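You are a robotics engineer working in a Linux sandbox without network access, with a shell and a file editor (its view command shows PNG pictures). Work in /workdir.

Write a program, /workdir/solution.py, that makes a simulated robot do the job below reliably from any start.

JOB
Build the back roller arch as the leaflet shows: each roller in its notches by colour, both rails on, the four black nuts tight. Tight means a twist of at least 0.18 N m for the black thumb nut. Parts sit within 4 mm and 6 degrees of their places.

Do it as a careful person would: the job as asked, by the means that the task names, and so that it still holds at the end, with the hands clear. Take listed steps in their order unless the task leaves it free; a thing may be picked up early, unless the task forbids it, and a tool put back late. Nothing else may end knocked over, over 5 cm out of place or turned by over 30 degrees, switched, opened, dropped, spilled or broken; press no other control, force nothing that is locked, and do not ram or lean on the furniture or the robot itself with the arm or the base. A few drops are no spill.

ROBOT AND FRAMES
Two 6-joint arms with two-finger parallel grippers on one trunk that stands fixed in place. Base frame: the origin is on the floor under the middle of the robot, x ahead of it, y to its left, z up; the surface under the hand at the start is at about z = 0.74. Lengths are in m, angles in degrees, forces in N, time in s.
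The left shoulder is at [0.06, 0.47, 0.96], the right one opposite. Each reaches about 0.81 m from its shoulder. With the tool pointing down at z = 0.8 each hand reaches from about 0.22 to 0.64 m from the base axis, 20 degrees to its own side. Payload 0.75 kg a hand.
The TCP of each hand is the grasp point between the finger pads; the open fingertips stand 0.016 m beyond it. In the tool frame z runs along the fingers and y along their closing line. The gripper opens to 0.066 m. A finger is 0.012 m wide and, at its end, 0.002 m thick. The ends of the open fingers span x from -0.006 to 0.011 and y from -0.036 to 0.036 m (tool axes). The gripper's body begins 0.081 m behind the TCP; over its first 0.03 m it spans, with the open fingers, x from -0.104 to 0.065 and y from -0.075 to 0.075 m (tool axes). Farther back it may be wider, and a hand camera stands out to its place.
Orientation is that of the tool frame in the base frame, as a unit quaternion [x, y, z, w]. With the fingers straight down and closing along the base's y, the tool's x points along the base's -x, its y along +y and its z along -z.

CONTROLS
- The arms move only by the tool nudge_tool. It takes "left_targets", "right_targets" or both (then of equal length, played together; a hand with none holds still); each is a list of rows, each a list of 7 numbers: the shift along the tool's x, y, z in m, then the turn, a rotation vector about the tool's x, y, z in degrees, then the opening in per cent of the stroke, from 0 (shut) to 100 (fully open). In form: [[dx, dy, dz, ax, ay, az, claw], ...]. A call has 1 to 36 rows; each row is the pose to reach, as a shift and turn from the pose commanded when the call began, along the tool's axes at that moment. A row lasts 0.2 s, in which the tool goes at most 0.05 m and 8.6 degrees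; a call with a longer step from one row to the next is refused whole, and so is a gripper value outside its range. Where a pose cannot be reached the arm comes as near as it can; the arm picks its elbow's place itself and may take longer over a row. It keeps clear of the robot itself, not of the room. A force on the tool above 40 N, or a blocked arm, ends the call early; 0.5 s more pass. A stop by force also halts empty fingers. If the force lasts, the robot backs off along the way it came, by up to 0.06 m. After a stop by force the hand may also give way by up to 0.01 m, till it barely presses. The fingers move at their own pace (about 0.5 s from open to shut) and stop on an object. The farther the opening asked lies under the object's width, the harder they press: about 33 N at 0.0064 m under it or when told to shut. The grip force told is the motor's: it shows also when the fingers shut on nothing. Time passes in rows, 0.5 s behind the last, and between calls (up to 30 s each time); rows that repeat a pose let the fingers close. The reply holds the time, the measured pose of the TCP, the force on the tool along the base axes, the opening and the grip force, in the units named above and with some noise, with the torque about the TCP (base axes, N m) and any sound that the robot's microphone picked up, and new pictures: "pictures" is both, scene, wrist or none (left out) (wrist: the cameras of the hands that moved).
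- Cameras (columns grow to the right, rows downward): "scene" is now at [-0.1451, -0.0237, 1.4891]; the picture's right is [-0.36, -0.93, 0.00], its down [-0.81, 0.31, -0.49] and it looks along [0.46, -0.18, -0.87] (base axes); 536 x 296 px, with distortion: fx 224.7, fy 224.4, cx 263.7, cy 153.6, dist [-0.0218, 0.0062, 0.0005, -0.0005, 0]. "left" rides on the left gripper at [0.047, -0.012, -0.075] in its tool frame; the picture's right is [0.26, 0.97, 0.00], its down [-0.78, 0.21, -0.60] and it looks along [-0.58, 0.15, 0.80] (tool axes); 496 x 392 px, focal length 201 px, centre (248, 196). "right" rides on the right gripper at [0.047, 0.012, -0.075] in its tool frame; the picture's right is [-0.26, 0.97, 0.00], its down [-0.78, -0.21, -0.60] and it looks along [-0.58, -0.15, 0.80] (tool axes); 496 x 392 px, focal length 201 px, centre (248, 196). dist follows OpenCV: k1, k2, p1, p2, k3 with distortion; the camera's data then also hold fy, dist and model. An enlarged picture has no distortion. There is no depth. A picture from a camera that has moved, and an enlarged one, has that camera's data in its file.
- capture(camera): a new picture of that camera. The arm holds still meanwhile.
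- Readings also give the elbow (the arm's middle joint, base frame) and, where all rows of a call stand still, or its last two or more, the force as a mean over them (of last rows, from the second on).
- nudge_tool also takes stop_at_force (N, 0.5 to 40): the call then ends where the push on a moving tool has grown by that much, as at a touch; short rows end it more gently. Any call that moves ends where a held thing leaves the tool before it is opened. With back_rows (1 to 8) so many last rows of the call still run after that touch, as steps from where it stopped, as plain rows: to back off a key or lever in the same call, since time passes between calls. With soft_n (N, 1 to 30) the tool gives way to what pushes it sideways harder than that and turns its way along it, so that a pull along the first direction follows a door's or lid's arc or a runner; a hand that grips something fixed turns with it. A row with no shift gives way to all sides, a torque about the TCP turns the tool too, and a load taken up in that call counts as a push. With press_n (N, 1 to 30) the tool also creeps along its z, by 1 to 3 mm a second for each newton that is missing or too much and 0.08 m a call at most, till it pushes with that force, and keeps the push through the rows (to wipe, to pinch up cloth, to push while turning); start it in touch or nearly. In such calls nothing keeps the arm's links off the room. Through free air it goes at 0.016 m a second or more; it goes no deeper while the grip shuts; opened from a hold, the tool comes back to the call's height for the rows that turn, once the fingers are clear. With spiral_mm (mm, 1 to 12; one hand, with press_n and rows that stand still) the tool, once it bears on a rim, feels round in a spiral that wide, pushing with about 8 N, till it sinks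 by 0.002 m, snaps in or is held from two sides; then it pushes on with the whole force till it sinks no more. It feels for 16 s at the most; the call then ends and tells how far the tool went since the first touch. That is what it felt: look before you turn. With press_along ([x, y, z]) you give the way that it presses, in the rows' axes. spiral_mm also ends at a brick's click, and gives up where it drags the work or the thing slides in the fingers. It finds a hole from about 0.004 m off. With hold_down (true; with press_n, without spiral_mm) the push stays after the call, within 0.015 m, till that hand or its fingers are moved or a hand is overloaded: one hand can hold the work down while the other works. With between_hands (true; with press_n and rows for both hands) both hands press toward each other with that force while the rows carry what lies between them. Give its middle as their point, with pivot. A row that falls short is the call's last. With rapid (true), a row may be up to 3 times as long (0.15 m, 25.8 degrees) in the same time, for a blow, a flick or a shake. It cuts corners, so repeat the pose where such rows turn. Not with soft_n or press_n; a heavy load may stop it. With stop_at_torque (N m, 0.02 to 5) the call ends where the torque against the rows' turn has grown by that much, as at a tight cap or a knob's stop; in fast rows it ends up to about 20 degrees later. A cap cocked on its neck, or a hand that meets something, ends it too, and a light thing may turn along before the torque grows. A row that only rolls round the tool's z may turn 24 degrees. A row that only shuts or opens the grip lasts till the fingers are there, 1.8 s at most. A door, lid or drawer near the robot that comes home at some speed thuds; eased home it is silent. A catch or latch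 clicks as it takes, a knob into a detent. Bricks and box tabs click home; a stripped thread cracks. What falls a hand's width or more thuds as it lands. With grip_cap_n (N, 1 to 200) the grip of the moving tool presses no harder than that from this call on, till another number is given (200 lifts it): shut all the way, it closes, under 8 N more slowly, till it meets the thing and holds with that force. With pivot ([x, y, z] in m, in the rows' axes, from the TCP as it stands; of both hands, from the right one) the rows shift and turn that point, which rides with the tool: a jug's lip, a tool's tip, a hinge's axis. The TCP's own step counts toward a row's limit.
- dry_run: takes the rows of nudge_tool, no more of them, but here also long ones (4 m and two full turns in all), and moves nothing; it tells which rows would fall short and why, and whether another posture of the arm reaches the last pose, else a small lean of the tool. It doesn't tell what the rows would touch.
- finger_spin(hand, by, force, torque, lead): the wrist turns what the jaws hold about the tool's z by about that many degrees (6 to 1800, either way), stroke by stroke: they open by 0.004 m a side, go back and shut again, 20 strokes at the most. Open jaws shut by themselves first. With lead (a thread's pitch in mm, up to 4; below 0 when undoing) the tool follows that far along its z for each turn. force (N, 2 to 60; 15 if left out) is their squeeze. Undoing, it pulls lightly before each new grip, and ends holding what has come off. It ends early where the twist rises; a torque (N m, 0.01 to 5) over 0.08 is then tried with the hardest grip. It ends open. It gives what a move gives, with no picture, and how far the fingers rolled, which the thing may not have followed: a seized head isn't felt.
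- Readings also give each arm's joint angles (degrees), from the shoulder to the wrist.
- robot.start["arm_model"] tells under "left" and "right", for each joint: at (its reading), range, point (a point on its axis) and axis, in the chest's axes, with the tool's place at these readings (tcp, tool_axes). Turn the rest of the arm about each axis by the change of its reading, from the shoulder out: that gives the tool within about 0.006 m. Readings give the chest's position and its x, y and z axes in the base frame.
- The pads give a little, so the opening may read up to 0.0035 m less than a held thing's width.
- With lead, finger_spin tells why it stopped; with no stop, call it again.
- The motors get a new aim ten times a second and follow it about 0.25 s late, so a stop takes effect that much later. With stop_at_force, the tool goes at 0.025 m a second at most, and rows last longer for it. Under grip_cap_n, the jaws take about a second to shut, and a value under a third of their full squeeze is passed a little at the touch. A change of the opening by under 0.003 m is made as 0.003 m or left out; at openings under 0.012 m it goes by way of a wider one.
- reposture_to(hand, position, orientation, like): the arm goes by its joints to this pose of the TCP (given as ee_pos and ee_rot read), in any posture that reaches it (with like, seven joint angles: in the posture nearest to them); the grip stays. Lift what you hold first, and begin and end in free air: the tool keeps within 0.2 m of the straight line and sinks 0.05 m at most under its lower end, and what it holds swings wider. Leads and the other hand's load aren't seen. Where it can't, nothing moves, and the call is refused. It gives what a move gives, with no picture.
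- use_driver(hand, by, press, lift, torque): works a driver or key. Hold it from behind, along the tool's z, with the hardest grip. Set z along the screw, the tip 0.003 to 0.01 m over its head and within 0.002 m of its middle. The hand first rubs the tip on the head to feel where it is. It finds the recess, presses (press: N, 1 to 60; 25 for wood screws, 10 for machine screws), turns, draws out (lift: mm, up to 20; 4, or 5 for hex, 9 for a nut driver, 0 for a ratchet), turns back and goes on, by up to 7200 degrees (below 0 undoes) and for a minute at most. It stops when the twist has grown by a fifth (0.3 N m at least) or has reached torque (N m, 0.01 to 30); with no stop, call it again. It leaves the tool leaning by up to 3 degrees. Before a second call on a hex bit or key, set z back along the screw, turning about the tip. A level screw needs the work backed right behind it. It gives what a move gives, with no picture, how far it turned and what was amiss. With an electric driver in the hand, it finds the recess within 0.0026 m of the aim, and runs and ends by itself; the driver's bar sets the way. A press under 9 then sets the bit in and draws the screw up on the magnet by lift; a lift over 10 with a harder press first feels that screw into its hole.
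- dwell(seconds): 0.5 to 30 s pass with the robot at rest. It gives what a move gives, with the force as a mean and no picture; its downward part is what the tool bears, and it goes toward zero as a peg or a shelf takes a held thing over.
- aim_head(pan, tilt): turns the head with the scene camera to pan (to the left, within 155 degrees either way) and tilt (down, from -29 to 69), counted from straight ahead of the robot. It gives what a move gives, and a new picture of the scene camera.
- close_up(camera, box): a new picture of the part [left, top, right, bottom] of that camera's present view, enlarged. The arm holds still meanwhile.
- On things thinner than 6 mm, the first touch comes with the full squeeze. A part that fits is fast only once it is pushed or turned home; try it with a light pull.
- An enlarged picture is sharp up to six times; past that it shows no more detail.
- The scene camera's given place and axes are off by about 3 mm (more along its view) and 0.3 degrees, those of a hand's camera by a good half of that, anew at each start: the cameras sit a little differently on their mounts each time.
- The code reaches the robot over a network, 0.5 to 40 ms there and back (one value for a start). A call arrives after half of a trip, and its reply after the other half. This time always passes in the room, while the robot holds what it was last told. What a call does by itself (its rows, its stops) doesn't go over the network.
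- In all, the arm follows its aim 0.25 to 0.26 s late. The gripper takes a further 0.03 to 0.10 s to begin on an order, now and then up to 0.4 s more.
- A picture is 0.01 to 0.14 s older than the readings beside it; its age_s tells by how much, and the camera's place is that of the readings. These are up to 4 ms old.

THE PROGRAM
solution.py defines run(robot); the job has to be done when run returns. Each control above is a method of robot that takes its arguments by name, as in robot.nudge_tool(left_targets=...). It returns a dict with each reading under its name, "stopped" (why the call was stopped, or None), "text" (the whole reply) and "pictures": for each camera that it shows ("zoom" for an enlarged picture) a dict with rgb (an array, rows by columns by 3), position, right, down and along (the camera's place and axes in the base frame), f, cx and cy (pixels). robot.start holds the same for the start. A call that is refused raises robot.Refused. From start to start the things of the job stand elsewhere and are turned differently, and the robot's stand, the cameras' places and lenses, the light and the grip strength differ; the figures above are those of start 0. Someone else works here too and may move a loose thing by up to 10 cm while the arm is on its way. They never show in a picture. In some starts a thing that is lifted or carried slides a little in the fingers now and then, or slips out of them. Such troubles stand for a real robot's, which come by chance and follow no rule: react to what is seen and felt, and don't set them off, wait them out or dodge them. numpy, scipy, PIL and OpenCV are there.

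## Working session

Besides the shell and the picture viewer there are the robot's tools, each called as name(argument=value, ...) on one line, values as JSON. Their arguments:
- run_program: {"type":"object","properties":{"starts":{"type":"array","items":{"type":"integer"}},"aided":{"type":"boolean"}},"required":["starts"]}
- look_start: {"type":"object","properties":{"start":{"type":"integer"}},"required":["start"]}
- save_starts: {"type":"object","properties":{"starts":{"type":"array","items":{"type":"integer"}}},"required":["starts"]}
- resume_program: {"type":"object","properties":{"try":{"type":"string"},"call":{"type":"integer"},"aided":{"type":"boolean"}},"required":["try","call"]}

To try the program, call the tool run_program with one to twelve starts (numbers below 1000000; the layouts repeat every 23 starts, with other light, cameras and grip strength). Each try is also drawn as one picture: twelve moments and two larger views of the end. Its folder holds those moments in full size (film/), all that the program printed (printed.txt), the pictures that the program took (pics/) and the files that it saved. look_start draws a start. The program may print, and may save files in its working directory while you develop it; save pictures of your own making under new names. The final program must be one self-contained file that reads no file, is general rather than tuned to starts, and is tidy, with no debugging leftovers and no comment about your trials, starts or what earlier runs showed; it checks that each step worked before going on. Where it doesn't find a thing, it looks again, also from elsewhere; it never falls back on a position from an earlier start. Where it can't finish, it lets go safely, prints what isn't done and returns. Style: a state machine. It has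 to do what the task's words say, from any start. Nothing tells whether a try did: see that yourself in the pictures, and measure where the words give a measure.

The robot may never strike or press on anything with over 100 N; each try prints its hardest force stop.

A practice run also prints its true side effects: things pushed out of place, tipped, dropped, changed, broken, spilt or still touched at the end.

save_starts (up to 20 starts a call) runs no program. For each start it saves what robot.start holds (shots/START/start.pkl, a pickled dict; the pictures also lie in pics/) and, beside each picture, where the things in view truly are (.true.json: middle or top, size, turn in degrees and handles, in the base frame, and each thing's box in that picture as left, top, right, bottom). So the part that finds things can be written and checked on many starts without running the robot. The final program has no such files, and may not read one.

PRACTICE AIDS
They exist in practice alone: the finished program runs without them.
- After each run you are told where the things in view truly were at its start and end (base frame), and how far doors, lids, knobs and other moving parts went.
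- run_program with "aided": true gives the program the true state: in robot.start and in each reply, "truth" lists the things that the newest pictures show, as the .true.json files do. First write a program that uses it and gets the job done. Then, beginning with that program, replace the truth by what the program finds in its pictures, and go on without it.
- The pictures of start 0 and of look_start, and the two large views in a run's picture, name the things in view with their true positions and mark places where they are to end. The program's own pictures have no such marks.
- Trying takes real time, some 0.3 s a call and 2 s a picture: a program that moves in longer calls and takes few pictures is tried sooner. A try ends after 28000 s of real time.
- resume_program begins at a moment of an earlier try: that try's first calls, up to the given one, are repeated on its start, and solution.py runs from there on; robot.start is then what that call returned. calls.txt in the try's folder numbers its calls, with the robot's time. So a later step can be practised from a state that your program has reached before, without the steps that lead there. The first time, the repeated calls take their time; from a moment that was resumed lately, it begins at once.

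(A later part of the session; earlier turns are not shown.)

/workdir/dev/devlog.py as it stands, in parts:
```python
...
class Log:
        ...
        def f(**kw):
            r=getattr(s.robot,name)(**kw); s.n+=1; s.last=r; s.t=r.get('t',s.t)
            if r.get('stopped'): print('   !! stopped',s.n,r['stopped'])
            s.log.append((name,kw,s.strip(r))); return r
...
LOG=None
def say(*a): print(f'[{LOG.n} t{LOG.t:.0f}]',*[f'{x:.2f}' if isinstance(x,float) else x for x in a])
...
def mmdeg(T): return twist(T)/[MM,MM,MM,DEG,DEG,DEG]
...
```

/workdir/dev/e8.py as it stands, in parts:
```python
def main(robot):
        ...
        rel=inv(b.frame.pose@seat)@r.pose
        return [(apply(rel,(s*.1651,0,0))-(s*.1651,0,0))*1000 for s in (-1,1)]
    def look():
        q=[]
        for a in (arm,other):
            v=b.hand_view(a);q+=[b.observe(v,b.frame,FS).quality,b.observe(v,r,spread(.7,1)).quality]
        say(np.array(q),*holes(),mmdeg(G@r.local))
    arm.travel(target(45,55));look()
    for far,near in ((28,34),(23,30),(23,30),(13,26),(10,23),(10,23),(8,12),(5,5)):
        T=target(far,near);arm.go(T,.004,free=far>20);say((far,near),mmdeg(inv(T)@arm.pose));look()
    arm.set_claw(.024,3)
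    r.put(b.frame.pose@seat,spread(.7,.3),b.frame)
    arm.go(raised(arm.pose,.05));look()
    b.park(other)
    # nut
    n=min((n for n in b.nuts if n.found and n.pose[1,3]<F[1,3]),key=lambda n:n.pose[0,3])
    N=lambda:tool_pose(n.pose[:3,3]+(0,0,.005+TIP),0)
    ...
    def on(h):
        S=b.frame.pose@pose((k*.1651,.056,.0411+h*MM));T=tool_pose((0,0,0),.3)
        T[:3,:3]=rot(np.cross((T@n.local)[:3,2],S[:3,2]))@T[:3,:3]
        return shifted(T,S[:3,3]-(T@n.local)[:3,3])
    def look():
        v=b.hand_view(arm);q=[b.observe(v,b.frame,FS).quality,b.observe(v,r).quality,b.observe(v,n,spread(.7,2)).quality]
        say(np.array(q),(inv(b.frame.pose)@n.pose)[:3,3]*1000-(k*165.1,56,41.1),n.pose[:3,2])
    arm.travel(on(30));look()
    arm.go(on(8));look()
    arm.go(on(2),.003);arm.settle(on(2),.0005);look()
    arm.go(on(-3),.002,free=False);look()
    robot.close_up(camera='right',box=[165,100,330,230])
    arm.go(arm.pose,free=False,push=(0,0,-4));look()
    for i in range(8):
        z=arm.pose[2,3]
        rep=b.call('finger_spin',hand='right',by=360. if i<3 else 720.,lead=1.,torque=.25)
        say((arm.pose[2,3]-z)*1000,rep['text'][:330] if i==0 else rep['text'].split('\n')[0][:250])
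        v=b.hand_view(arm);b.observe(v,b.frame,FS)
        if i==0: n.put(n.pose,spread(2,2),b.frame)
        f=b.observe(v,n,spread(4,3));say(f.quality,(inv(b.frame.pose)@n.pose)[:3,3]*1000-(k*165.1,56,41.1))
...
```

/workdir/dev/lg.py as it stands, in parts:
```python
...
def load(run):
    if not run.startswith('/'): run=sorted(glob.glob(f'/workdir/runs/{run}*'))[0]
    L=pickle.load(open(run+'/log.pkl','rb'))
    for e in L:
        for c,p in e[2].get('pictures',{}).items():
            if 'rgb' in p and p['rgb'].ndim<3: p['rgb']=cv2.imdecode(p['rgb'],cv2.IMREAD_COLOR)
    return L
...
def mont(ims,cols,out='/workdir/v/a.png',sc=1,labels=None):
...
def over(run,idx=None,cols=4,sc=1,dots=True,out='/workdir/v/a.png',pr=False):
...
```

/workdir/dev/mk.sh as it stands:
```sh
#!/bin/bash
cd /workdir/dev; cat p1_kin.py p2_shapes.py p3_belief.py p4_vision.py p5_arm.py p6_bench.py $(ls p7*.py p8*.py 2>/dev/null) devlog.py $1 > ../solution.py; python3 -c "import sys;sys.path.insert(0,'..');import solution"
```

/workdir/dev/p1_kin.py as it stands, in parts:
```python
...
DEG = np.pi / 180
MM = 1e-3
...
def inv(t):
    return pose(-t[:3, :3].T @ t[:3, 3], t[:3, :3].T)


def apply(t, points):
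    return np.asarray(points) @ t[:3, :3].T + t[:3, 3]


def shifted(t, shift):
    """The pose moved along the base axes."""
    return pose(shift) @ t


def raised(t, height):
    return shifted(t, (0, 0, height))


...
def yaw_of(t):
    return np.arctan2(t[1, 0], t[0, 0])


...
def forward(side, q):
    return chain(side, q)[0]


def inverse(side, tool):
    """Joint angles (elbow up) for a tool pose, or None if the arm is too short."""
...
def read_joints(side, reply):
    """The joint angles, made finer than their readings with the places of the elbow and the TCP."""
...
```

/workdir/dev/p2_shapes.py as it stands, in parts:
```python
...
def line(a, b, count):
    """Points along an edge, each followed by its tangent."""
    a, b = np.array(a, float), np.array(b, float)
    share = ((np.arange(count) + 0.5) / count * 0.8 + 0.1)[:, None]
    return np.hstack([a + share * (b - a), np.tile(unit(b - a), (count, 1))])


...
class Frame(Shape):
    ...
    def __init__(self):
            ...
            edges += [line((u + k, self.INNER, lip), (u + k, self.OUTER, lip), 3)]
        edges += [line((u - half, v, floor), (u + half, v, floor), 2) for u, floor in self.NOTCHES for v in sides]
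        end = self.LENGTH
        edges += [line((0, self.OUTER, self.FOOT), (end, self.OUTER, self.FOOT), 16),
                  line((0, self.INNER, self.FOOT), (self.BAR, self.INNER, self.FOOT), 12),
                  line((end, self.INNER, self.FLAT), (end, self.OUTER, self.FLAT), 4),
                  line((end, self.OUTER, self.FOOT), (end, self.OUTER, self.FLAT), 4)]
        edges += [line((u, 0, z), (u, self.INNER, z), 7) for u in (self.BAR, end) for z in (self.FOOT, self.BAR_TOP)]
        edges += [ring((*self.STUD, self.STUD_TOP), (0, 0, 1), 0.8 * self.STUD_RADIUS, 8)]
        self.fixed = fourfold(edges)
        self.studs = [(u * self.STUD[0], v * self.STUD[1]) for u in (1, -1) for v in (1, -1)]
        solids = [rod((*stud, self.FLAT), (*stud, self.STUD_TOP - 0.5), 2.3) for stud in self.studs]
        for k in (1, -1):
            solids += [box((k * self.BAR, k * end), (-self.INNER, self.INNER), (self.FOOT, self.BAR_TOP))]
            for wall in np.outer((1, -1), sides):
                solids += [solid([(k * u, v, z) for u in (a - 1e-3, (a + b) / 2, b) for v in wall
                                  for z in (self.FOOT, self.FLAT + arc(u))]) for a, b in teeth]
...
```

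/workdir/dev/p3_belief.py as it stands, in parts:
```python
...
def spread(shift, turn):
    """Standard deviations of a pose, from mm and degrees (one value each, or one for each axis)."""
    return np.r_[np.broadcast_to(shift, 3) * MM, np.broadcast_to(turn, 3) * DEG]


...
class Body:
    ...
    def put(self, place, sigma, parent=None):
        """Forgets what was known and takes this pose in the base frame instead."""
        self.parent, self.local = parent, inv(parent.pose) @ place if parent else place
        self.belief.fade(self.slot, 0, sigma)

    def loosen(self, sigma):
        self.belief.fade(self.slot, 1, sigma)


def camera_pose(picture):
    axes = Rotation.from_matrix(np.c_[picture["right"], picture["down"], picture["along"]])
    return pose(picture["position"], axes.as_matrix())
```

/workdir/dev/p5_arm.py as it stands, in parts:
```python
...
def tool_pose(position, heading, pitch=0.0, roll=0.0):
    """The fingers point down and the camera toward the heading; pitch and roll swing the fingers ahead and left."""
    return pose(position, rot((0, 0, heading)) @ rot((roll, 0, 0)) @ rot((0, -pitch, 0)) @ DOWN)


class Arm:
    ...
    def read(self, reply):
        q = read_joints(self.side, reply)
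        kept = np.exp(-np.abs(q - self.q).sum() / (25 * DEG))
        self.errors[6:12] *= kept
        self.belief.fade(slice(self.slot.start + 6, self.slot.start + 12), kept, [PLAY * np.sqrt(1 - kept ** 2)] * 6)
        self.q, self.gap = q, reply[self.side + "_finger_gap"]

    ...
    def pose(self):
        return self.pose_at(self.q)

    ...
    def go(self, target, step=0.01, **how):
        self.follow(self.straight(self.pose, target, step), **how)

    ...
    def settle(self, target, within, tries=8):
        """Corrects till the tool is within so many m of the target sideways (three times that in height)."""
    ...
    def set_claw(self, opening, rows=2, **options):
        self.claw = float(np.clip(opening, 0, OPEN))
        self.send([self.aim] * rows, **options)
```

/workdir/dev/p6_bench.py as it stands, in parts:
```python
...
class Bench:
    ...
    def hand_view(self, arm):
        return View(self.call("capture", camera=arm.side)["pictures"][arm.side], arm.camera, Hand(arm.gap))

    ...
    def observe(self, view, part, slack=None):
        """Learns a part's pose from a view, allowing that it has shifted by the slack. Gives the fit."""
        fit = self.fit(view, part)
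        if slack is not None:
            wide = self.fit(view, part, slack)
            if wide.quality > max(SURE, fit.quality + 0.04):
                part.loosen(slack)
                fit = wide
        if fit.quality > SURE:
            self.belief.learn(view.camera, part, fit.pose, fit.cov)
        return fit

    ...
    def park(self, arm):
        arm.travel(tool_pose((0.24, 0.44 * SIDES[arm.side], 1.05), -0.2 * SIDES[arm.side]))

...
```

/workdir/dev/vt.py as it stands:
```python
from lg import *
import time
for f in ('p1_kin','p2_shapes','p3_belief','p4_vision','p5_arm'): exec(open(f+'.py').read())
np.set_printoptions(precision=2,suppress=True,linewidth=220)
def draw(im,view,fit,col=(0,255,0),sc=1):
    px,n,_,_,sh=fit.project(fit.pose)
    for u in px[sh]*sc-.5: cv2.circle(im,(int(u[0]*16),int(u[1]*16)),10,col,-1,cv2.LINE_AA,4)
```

View /workdir/v/a.png

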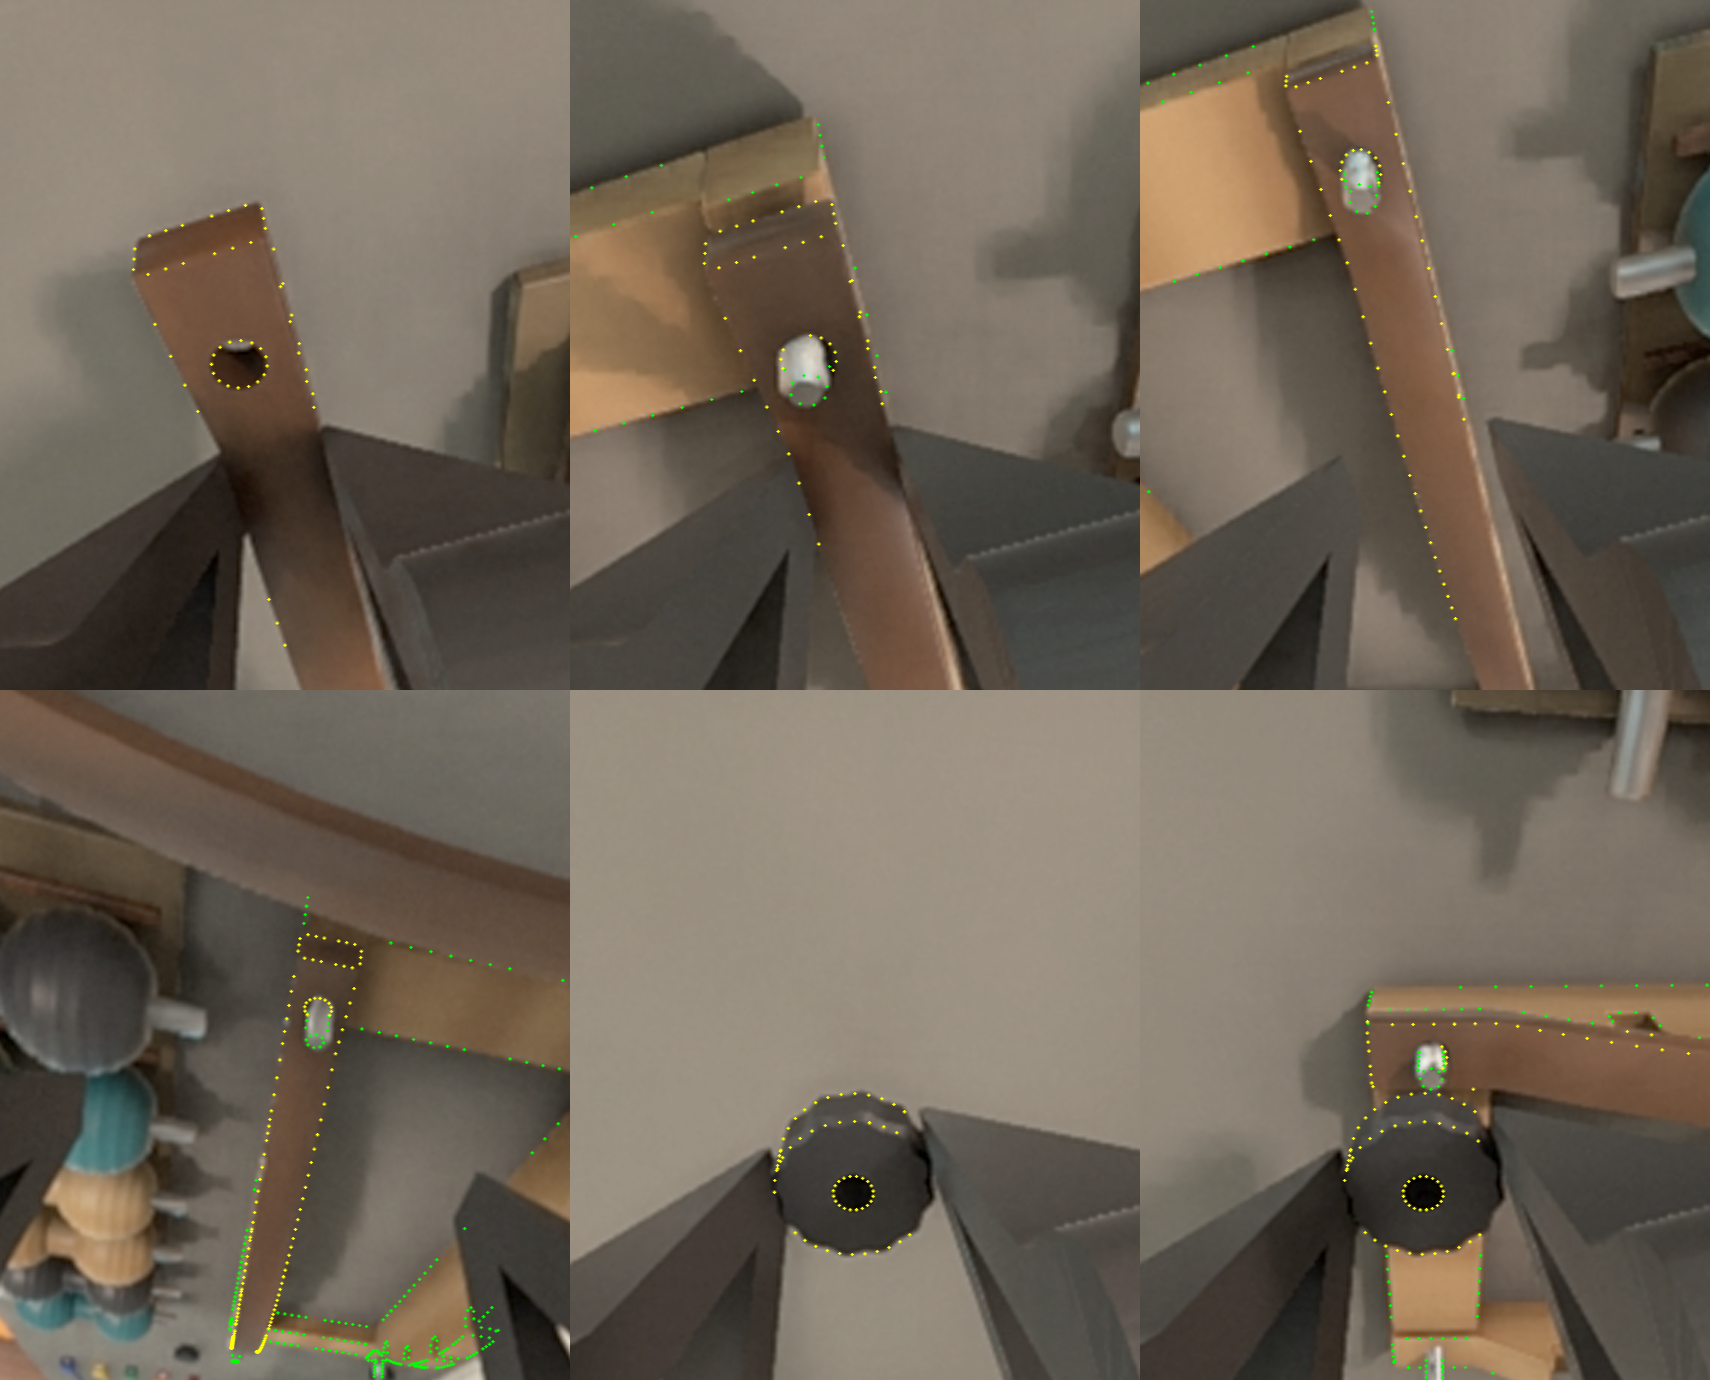

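```bash
cd /workdir/dev; sed -i 's/fit.quality + 0.04/fit.quality + 0.12/' p6_bench.py; sed -i 's/0.8 \* self.STUD_RADIUS, 8/self.STUD_RADIUS, 10/' p2_shapes.py
python3 - <<'EOF'
s=open('e8.py').read()
a=s.index("    robot.close_up(camera='right'")
s=s[:a]+'''    arm.go(on(-6),.002,free=False);look()
    arm.go(arm.pose,free=False,push=(0,0,-3));look()
    def tq():
        r=LOG.last;return np.r_[r['right_torque'][2]*100,r['right_finger_force'],arm.gap*1000,(inverse('right',arm.aim)[5]-arm.q[5])/DEG]
    grip=inv(n.local)   # tool in the nut's axes
    c=n.local[:3,3].copy()
    def at(head,z):
        S=apply(b.frame.pose,(k*.1651,.056,z));T=tool_pose((0,0,0),head)
        return shifted(T,S-apply(T,c))
    z=(inv(b.frame.pose)@n.pose)[2,3];h0=.3
    arm.set_claw(0,2,grip_cap_n=8.)
    done=0
    for i in range(14):
        o=[]
        for j in range(1,4):
            T=at(h0-j*60*DEG*(1 if i else .5),z);arm.go(T,.03,free=False,push=(0,0,-1.5));o.append(tq())
            if abs(o[-1][0])>12 and abs(o[-1][3])>.4: done+=1;break
        say('turn',*o,mmdeg(inv(T)@arm.pose)[:3])
        arm.go(arm.pose,free=False)
        arm.set_claw(.034,2)
        if i==0: n.put(n.pose,spread(1,1),b.frame)
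        h0=.3+90*DEG
        arm.go(at(h0,z),.03)
        n.loosen(spread((.1,.1,1),.1))
        v=b.hand_view(arm);b.frame.loosen(spread((.3,.3,.01),(.01,.01,.1)));b.observe(v,b.frame,FS);f=b.observe(v,n,spread(3,3))
        z=(inv(b.frame.pose)@n.pose)[2,3]
        say(f.quality,(inv(b.frame.pose)@n.pose)[:3,3]*1000-(k*165.1,56,41.1),b.frame.pose[:2,3]*1000,yaw_of(b.frame.pose)/DEG,mmdeg(inv(at(h0,z))@arm.pose)[:3])
        arm.settle(at(h0,z),.0008)
        if done: break
        arm.set_claw(0,5)
    arm.set_claw(0,4,grip_cap_n=200.)
    for j in range(12):
        arm.go(at(h0-j*2*DEG,z),.03,free=False);say(j*2,tq(),arm.q[5]/DEG)
        if abs(tq()[0])>38: break
    arm.go(arm.pose,free=False)
    arm.set_claw(.04)
    arm.go(raised(arm.pose,.05));look()
    b.park(arm)
'''
s=s.replace("((28,34),(23,30),(23,30),(13,26),(10,23),(10,23),(8,12),(5,5))","((28,34),(23,30),(23,30),(13,26),(10,23),(8,12),(5,5))")
open('e9.py','w').write(s)
EOF
./mk.sh e9.py
```

```text
(no output)
```

run_program(starts=[3])

```text
start 3: the program ran to its end; ended at 507 s after 239 calls; force stops 0; side effects: none; picture: runs/013_start3/film.png
truly, at the start (base frame, m): roller frame middle [0.555, -0.006, 0.771], turned -88.0 degrees; beige roller middle [0.397, 0.03, 0.768], turned -91.0 degrees; teal roller middle [0.394, -0.138, 0.768], turned -91.0 degrees; black roller middle [0.399, 0.142, 0.768], turned -91.0 degrees; black roller middle [0.395, -0.082, 0.768], turned -91.0 degrees; teal roller middle [0.398, 0.086, 0.768], turned -91.0 degrees; beige roller middle [0.396, -0.026, 0.768], turned -91.0 degrees; curved keeper rail middle [0.514, 0.205, 0.765], turned -1.0 degrees; curved keeper rail middle [0.483, -0.218, 0.765], turned 0.0 degrees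; black thumb nut middle [0.496, 0.257, 0.747], turned 113.0 degrees; black thumb nut middle [0.608, 0.25, 0.747], turned 99.0 degrees; black thumb nut middle [0.464, -0.295, 0.747], turned -173.0 degrees; black thumb nut middle [0.649, -0.263, 0.747], turned 144.0 degrees; ribbed roller rest middle [0.397, 0.002, 0.745], turned -91.0 degrees; blue plug middle [0.335, -0.418, 0.747], turned -90.0 degrees; yellow plug middle [0.37, -0.418, 0.747], turned -90.0 degrees
truly, at the end (base frame, m): roller frame middle [0.567, 0.024, 0.771], turned -85.0 degrees; beige roller middle [0.397, 0.03, 0.768], turned -91.0 degrees; teal roller middle [0.394, -0.138, 0.768], turned -88.0 degrees; black roller middle [0.399, 0.142, 0.768], turned -91.0 degrees; black roller middle [0.395, -0.082, 0.768], turned -91.0 degrees; teal roller middle [0.398, 0.086, 0.768], turned -91.0 degrees; beige roller middle [0.396, -0.026, 0.768], turned -91.0 degrees; curved keeper rail middle [0.514, 0.206, 0.765], turned -1.0 degrees; curved keeper rail middle [0.511, 0.02, 0.785], turned 95.0 degrees; black thumb nut middle [0.496, 0.257, 0.747], turned 113.0 degrees; black thumb nut middle [0.608, 0.25, 0.747], turned 99.0 degrees; black thumb nut middle [0.525, -0.144, 0.776], turned -143.0 degrees; black thumb nut middle [0.649, -0.263, 0.747], turned 144.0 degrees; blue plug middle [0.335, -0.418, 0.747], turned -90.0 degrees; yellow plug middle [0.37, -0.418, 0.747], turned -90.0 degrees; green plug middle [0.405, -0.418, 0.747], turned -90.0 degrees
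 7.3  24.8   0.09] [ 3.    7.   24.8   0.37] [ 6.    7.6  24.8  -0.09] [ 0.56  0.88 -0.16]
[118 t235] 0.64 [ 0.82  0.57 -7.94] [552.07  -3.77] 91.93 [ 0.19 -1.37 -3.05]
[123 t249] turn [ 2.   7.4 24.8  0.3] [ 3.    7.5  24.8   0.32] [ 3.    7.1  24.8   0.38] [1.03 0.74 0.62]
[127 t258] 0.67 [ 0.71  0.52 -8.57] [552.18  -3.58] 91.90 [-0.03 -1.97 -3.46]
[133 t274] turn [ 3.    7.5  24.8   0.21] [ 1.    6.3  24.8   0.05] [-2.    6.4  24.8   0.22] [ 1.99 -0.23  1.29]
[137 t283] 0.66 [ 0.61  0.46 -8.99] [551.81  -3.47] 91.78 [-0.16 -1.46 -1.89]
[144 t300] turn [ 7.    6.7  24.8   0.24] [-2.    7.1  24.8   0.19] [ 5.    6.8  24.8   0.13] [ 2.02 -0.98  1.43]
[148 t309] 0.61 [ 0.64  0.52 -9.72] [551.29  -3.44] 91.53 [-0.56 -2.95 -3.35]
[155 t325] turn [-2.    6.7  24.8   0.15] [ 3.    6.3  24.8   0.18] [ 3.    6.7  24.8   0.35] [0.82 0.78 0.36]
[159 t335] 0.66 [  0.58   0.45 -10.51] [551.28  -3.3 ] 91.54 [ 0.3  -1.42 -4.35]
[164 t349] turn [ 0.    7.2  24.8   0.03] [ 9.    6.3  24.8   0.21] [ 0.    6.5  24.8   0.16] [ 2.11 -0.27  0.78]
[168 t358] 0.68 [  0.5    0.48 -10.66] [550.91  -3.11] 91.40 [ 0.27 -2.65 -2.12]
[173 t372] turn [ 0.    7.   24.8   0.26] [ 7.    7.5  24.8   0.31] [ 0.    7.7  24.8   0.27] [ 1.79 -0.06  0.11]
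[177 t382] 0.67 [  0.37   0.45 -10.95] [550.64  -2.88] 91.23 [ 0.   -1.28 -3.26]
[183 t397] turn [ 4.    7.6  24.8   0.09] [ 1.    6.9  24.8   0.16] [ 4.    7.5  24.8   0.22] [1.29 0.63 0.16]
[187 t406] 0.66 [  0.28   0.4  -11.39] [550.56  -2.68] 91.25 [ 0.37 -2.24 -3.55]
[192 t420] turn [ 5.   6.4 24.8  0. ] [10.   8.1 25.3  0.9] [ 2.    6.8  13.9   0.15] [ 8.33 -1.29  0.14]
[196 t430] 0.09 [  0.28   0.4  -11.39] [550.56  -2.68] 91.25 [18.45 -5.83 -2.1 ]
[208 t454] turn [1.   0.   0.   0.11] [-3.    0.    0.   -0.14] [ 0.    0.1   0.   -0.15] [14.36 -6.49  5.32]
[212 t463] 0.13 [  0.28   0.4  -11.39] [550.56  -2.68] 91.25 [-3.63  3.82  3.17]
[223 t480] 0 [0.   4.6  0.   0.05] -76.10
[224 t481] 2 [-3.    4.    0.    0.02] -74.08
[225 t483] 4 [ 1.    4.2   0.   -0.21] -71.85
[226 t484] 6 [-1.    4.6   0.    0.14] -70.19
[227 t485] 8 [6.   4.7  0.   0.22] -68.28
[228 t487] 10 [ 2.    4.8   0.   -0.07] -65.99
[229 t488] 12 [ 0.    5.    0.   -0.08] -63.98
[230 t489] 14 [ 1.    4.    0.   -0.06] -62.01
[231 t491] 16 [2.   4.6  0.   0.05] -60.12
[232 t492] 18 [ 3.    4.7   0.   -0.08] -57.99
[233 t493] 20 [2.   4.8  0.   0.04] -56.12
[234 t495] 22 [3.   5.2  0.   0.02] -54.10
[238 t500] [0.17 0.31 0.04] [  0.28   0.4  -11.39] [-0.01 -0.03  1.  ]
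```

```bash
cd /workdir/dev; sed -n '8,36p' ../runs/013_start3/printed.txt;  python3 - <<'EOF'
from lg import *
np.set_printoptions(suppress=True,linewidth=200,precision=2)
L=load('013')
for i in range(183,194):
    n,kw,r=L[i]
    if 't' in r: print(i,len(kw['right_targets']),np.array(kw['right_targets'][-1]),r['t'],r['right_ee_pos'],r['right_joint angles'],r['right_contact_force'],r['right_torque'],r['right_finger_gap'],[l for l in r['text'].split('\n') if 'sound' in l or 'heard' in l])
over('013',[127,177,187,196],4,1,False)
EOF
```

```text
[20 t49] held 0.75 [ 1.22  2.84 -1.85  1.03 -0.42 -0.05]
[24 t58] [0.69 0.78 0.64 0.6 ] [ 5.68 -2.27 52.96] [ 5.65 -3.47 57.35] [ 2.95  0.01 -1.27  2.05  0.05 -0.81]
[25 t62] (28, 34) [-0.91  0.56  0.91 -0.29 -0.03  0.16]
[27 t62] [0.8  0.77 0.68 0.64] [-0.79  0.44 19.68] [-1.34 -2.63 38.49] [ 2.92  0.14 -2.42  0.76 -2.15 -1.5 ]
[28 t64] (23, 30) [-2.18 -0.04  0.49 -0.04 -0.22 -0.17]
[30 t64] [0.8  0.79 0.69 0.61] [-1.87 -0.44 28.59] [-1.89  1.77 25.35] [ 3.44  1.36 -2.87  2.   -0.61 -1.33]
[31 t67] (23, 30) [-0.42  1.32  0.42 -0.15  0.1   0.39]
[33 t67] [0.79 0.76 0.68 0.58] [-0.47 -0.12 21.9 ] [-0.56 -1.77 29.53] [ 3.36  1.46 -3.18  2.06 -0.59 -1.37]
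[34 t70] (13, 26) [-0.32  0.02  0.51 -0.15  0.06  0.17]
[36 t70] [0.83 0.81 0.65 0.59] [-0.18  0.64 12.11] [-0.47  0.26 25.95] [ 3.51  1.53 -3.4   2.08 -0.67 -1.38]
[37 t72] (10, 23) [-0.06  0.04 -0.06  0.14  0.02  0.1 ]
[39 t72] [0.81 0.76 0.67 0.61] [-0.04  0.26  9.45] [-0.31 -0.28 22.8 ] [ 3.47  1.55 -3.56  2.05 -0.69 -1.38]
[40 t74] (8, 12) [-0.92  0.5  -0.17  0.09  0.04  0.19]
[42 t74] [0.84 0.73 0.67 0.58] [-0.62  0.24  7.85] [-0.66 -0.67 12.4 ] [ 3.47  1.51 -3.66  2.   -0.71 -1.37]
[43 t77] (5, 5) [-1.11  0.3   0.94  0.05 -0.16  0.19]
[45 t77] [0.85 0.63 0.66 0.73] [-1.67 -0.6   2.98] [-1.71  4.33  5.5 ] [ 3.2   3.12 -4.58  2.15 -1.33 -0.31]
[49 t81] [0.73 0.79 0.7  0.72] [-0.83 -0.69  1.11] [-0.83 -0.08 -0.1 ] [ 139.17  -56.38    0.69   -0.12 -159.79    0.18]
[53 t98] [ 0.23  0.59  0.   -0.16  0.19 -0.01]
[55 t100] [ 0.15  1.09  0.09 -0.27  0.11  0.02]
[57 t102] gap 24.60
[57 t102] before [-0.1  -0.76 20.77] [-0. -0. -1.]
[59 t104] held 0.67 [-0.72  1.14 22.17] [-0.05 -0.01 -1.  ]
[61 t109] [0.83 0.51 0.62] [-1.35  0.51 30.36] [ 0.01 -0.    1.  ]
[63 t112] [0.85 0.57 0.63] [ 0.42 -0.49  8.28] [ 0. -0.  1.]
[65 t114] [0.9  0.37 0.6 ] [-0.34  0.26  1.49] [ 0. -0.  1.]
[67 t116] [0.91 0.   0.56] [-0.22 -0.11 -3.03] [ 0. -0.  1.]
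[69 t118] [0.89 0.   0.53] [-0.29 -0.08 -4.71] [-0. -0.  1.]
[71 t120] [0.79 0.   0.6 ] [ 0.16  0.68 -7.11] [0.06 0.01 1.  ]
[75 t128] turn [-1.    8.2  24.6   0.34] [ 2.    7.8  24.6   0.24] [ 3.    8.4  24.6   0.41] [ 0.79 -0.63  0.58]
183 14 [ 0. -0. -0. -0. -0. 60.  0.] 396.9 [0.5006, -0.1738, 0.7907] [34.3, 48.0, 0.0, 66.8, -1.2, 66.3, 103.9] [3.6, 3.4, 7.1] [-0.11, 0.15, 0.04] 0.0248 []
184 4 [ 0.    0.   -0.01 -1.49  0.33 -0.35  0.  ] 398.2 [0.5006, -0.1736, 0.7906] [34.3, 48.0, 0.0, 66.8, -1.2, 66.3, 103.9] [-1.8, -1.4, -0.2] [0.02, 0.05, -0.06] 0.0248 []
185 2 [ 0.    0.    0.    0.    0.    0.   51.52] 399.1 [0.5007, -0.1736, 0.7907] [34.3, 48.0, 0.0, 66.8, -1.2, 66.3, 103.9] [-0.5, -0.1, -0.9] [0.05, 0.02, 0.01] 0.0338 []
186 32 [  -0.      0.     -0.      0.12    0.54 -179.62   51.52] 406.0 [0.5035, -0.1733, 0.7936] [34.3, 48.1, 0.0, 65.9, -1.5, 66.9, -75.6] [-0.6, -1.1, -0.1] [0.08, -0.08, -0.02] 0.0338 []
188 4 [-0.    0.    0.   -0.02 -0.07  0.13 51.52] 407.7 [0.5013, -0.174, 0.79] [34.3, 48.5, 0.0, 66.0, -1.3, 67.2, -75.7] [-0.4, -0.8, -1.2] [0.04, -0.01, 0.01] 0.0338 []
189 5 [0. 0. 0. 0. 0. 0. 0.] 409.8 [0.5013, -0.174, 0.7901] [34.3, 48.5, 0.0, 66.0, -1.3, 67.2, -75.7] [-0.8, -0.7, 1.0] [0.04, -0.04, -0.03] 0.0248 []
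190 14 [ 0.    0.    0.01 -0.89  0.79 59.8   0.  ] 413.1 [0.5009, -0.1739, 0.7899] [34.3, 48.3, 0.0, 66.4, -1.2, 66.8, -16.0] [-1.1, 0.0, 2.8] [-0.05, -0.02, 0.05] 0.0248 []
191 14 [ 0.   -0.   -0.   -0.01 -0.   60.03  0.  ] 416.4 [0.4989, -0.173, 0.7897] [34.5, 48.2, 0.0, 66.7, -1.1, 66.8, 43.1] [0.4, 0.9, 6.6] [-0.02, 0.15, 0.1] 0.0253 []
192 14 [ 0. -0. -0. -0. -0. 60.  0.] 419.8 [0.4968, -0.1675, 0.7902] [35.0, 48.2, 0.0, 66.6, -0.8, 66.4, 103.9] [2.4, 3.6, 5.9] [-0.03, 0.1, 0.02] 0.0139 []
193 4 [ 0.01  0.   -0.01 -1.37  0.7  -0.79  0.  ] 421.6 [0.4968, -0.1667, 0.7901] [35.0, 48.2, 0.0, 66.6, -0.7, 66.3, 103.9] [-0.9, -0.2, -0.3] [-0.04, 0.04, -0.01] 0.0126 []
```

View /workdir/v/a.png

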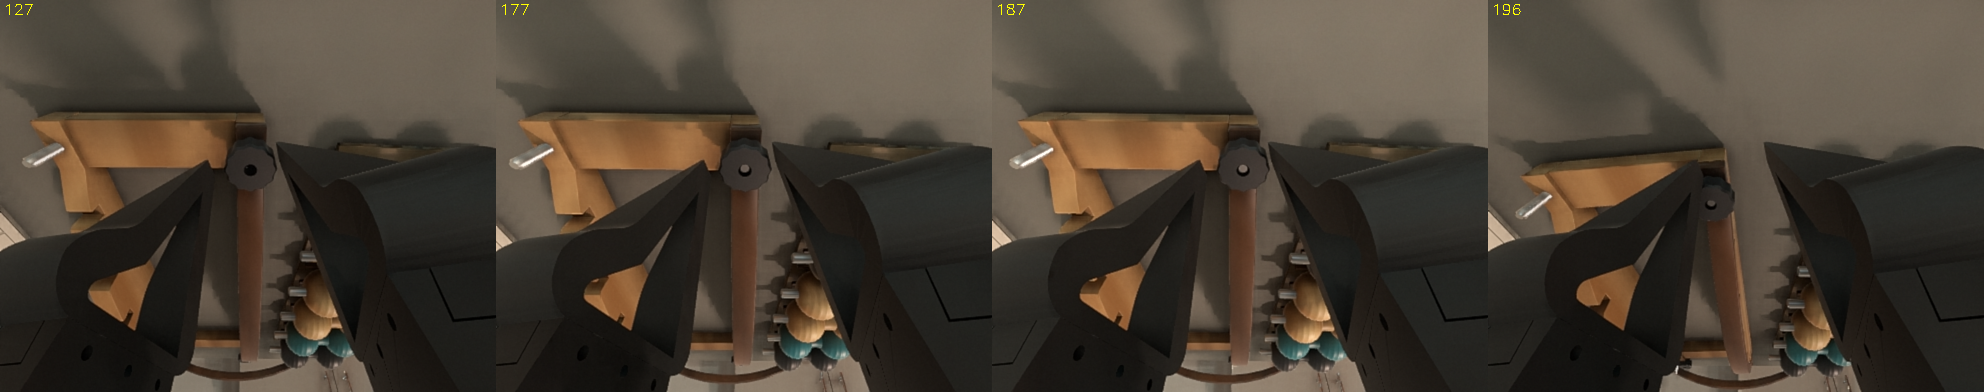

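```bash
cd /workdir/dev; sed -n '36,46p' ../runs/013_start3/printed.txt; cat > fing2.py <<'EOF'
exec(open('vt.py').read())
ims=[]
for side in ('left','right'):
  for k in (1,-1):
    acc=[]
    for s in range(23):
        d=pickle.load(open(f'/workdir/shots/{s}/start.pkl','rb'));p=d['pictures'][side]
        M=inv(forward(side,read_joints(side,d)))@camera_pose(p)
        sc=8;xs=np.arange(-25,45,1/sc);zs=np.arange(-45,25,1/sc);X,Z=np.meshgrid(xs,zs)
        P=np.dstack([X,0*X+k*33,Z])*MM;c=apply(inv(M),P);u=c[...,:2]/c[...,2:]*p['f']+[p['cx'],p['cy']]-.5
        acc.append(cv2.remap(p['rgb'],u.astype(np.float32),None,cv2.INTER_LINEAR))
    for im in (np.median(acc,0),):
        im=(255*np.clip(im/140.,0,1)**.7).astype(np.uint8)
        for x in range(-20,45,10): cv2.line(im,((x+25)*sc,0),((x+25)*sc,999),(255,0,0) if x==0 else (0,160,0),1)
        for z in range(-40,25,10): cv2.line(im,(0,(z+45)*sc),(999,(z+45)*sc),(255,0,0) if z==0 else (0,160,0),1)
        ims.append(im)
mont(ims,4,sc=.8)
EOF
python3 fing2.py
```

```text
[75 t128] turn [-1.    8.2  24.6   0.34] [ 2.    7.8  24.6   0.24] [ 3.    8.4  24.6   0.41] [ 0.79 -0.63  0.58]
[79 t138] 0.56 [ 1.48  1.17 -6.1 ] [551.74  -3.64] 92.05 [-1.03 -2.53 -1.74]
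[86 t154] turn [ 7.    6.5  24.8   0.16] [ 4.    6.6  24.8   0.22] [ 4.    7.3  24.8   0.29] [ 1.43 -0.1   0.25]
[90 t164] 0.62 [ 1.3   0.88 -6.77] [551.77  -3.76] 91.95 [-1.34 -2.79 -4.23]
[96 t179] turn [ 2.    6.2  24.8   0.06] [ 4.    6.   24.8   0.42] [ 5.    6.3  24.8   0.13] [1.   0.09 0.58]
[100 t188] 0.63 [ 1.05  0.84 -6.85] [551.67  -3.88] 91.87 [-0.68 -1.32 -2.97]
[105 t202] turn [ 2.    7.   24.8   0.06] [ 6.    7.3  24.8   0.38] [ 1.   8.1 24.8  0.5] [ 0.38  1.11 -0.37]
[109 t212] 0.65 [ 0.93  0.63 -7.53] [552.    -3.95] 91.94 [-0.27 -2.55 -4.77]
[114 t226] turn [ 4.    7.3  24.8   0.09] [ 3.    7.   24.8   0.37] [ 6.    7.6  24.8  -0.09] [ 0.56  0.88 -0.16]
[118 t235] 0.64 [ 0.82  0.57 -7.94] [552.07  -3.77] 91.93 [ 0.19 -1.37 -3.05]
[123 t249] turn [ 2.   7.4 24.8  0.3] [ 3.    7.5  24.8   0.32] [ 3.    7.1  24.8   0.38] [1.03 0.74 0.62]
```

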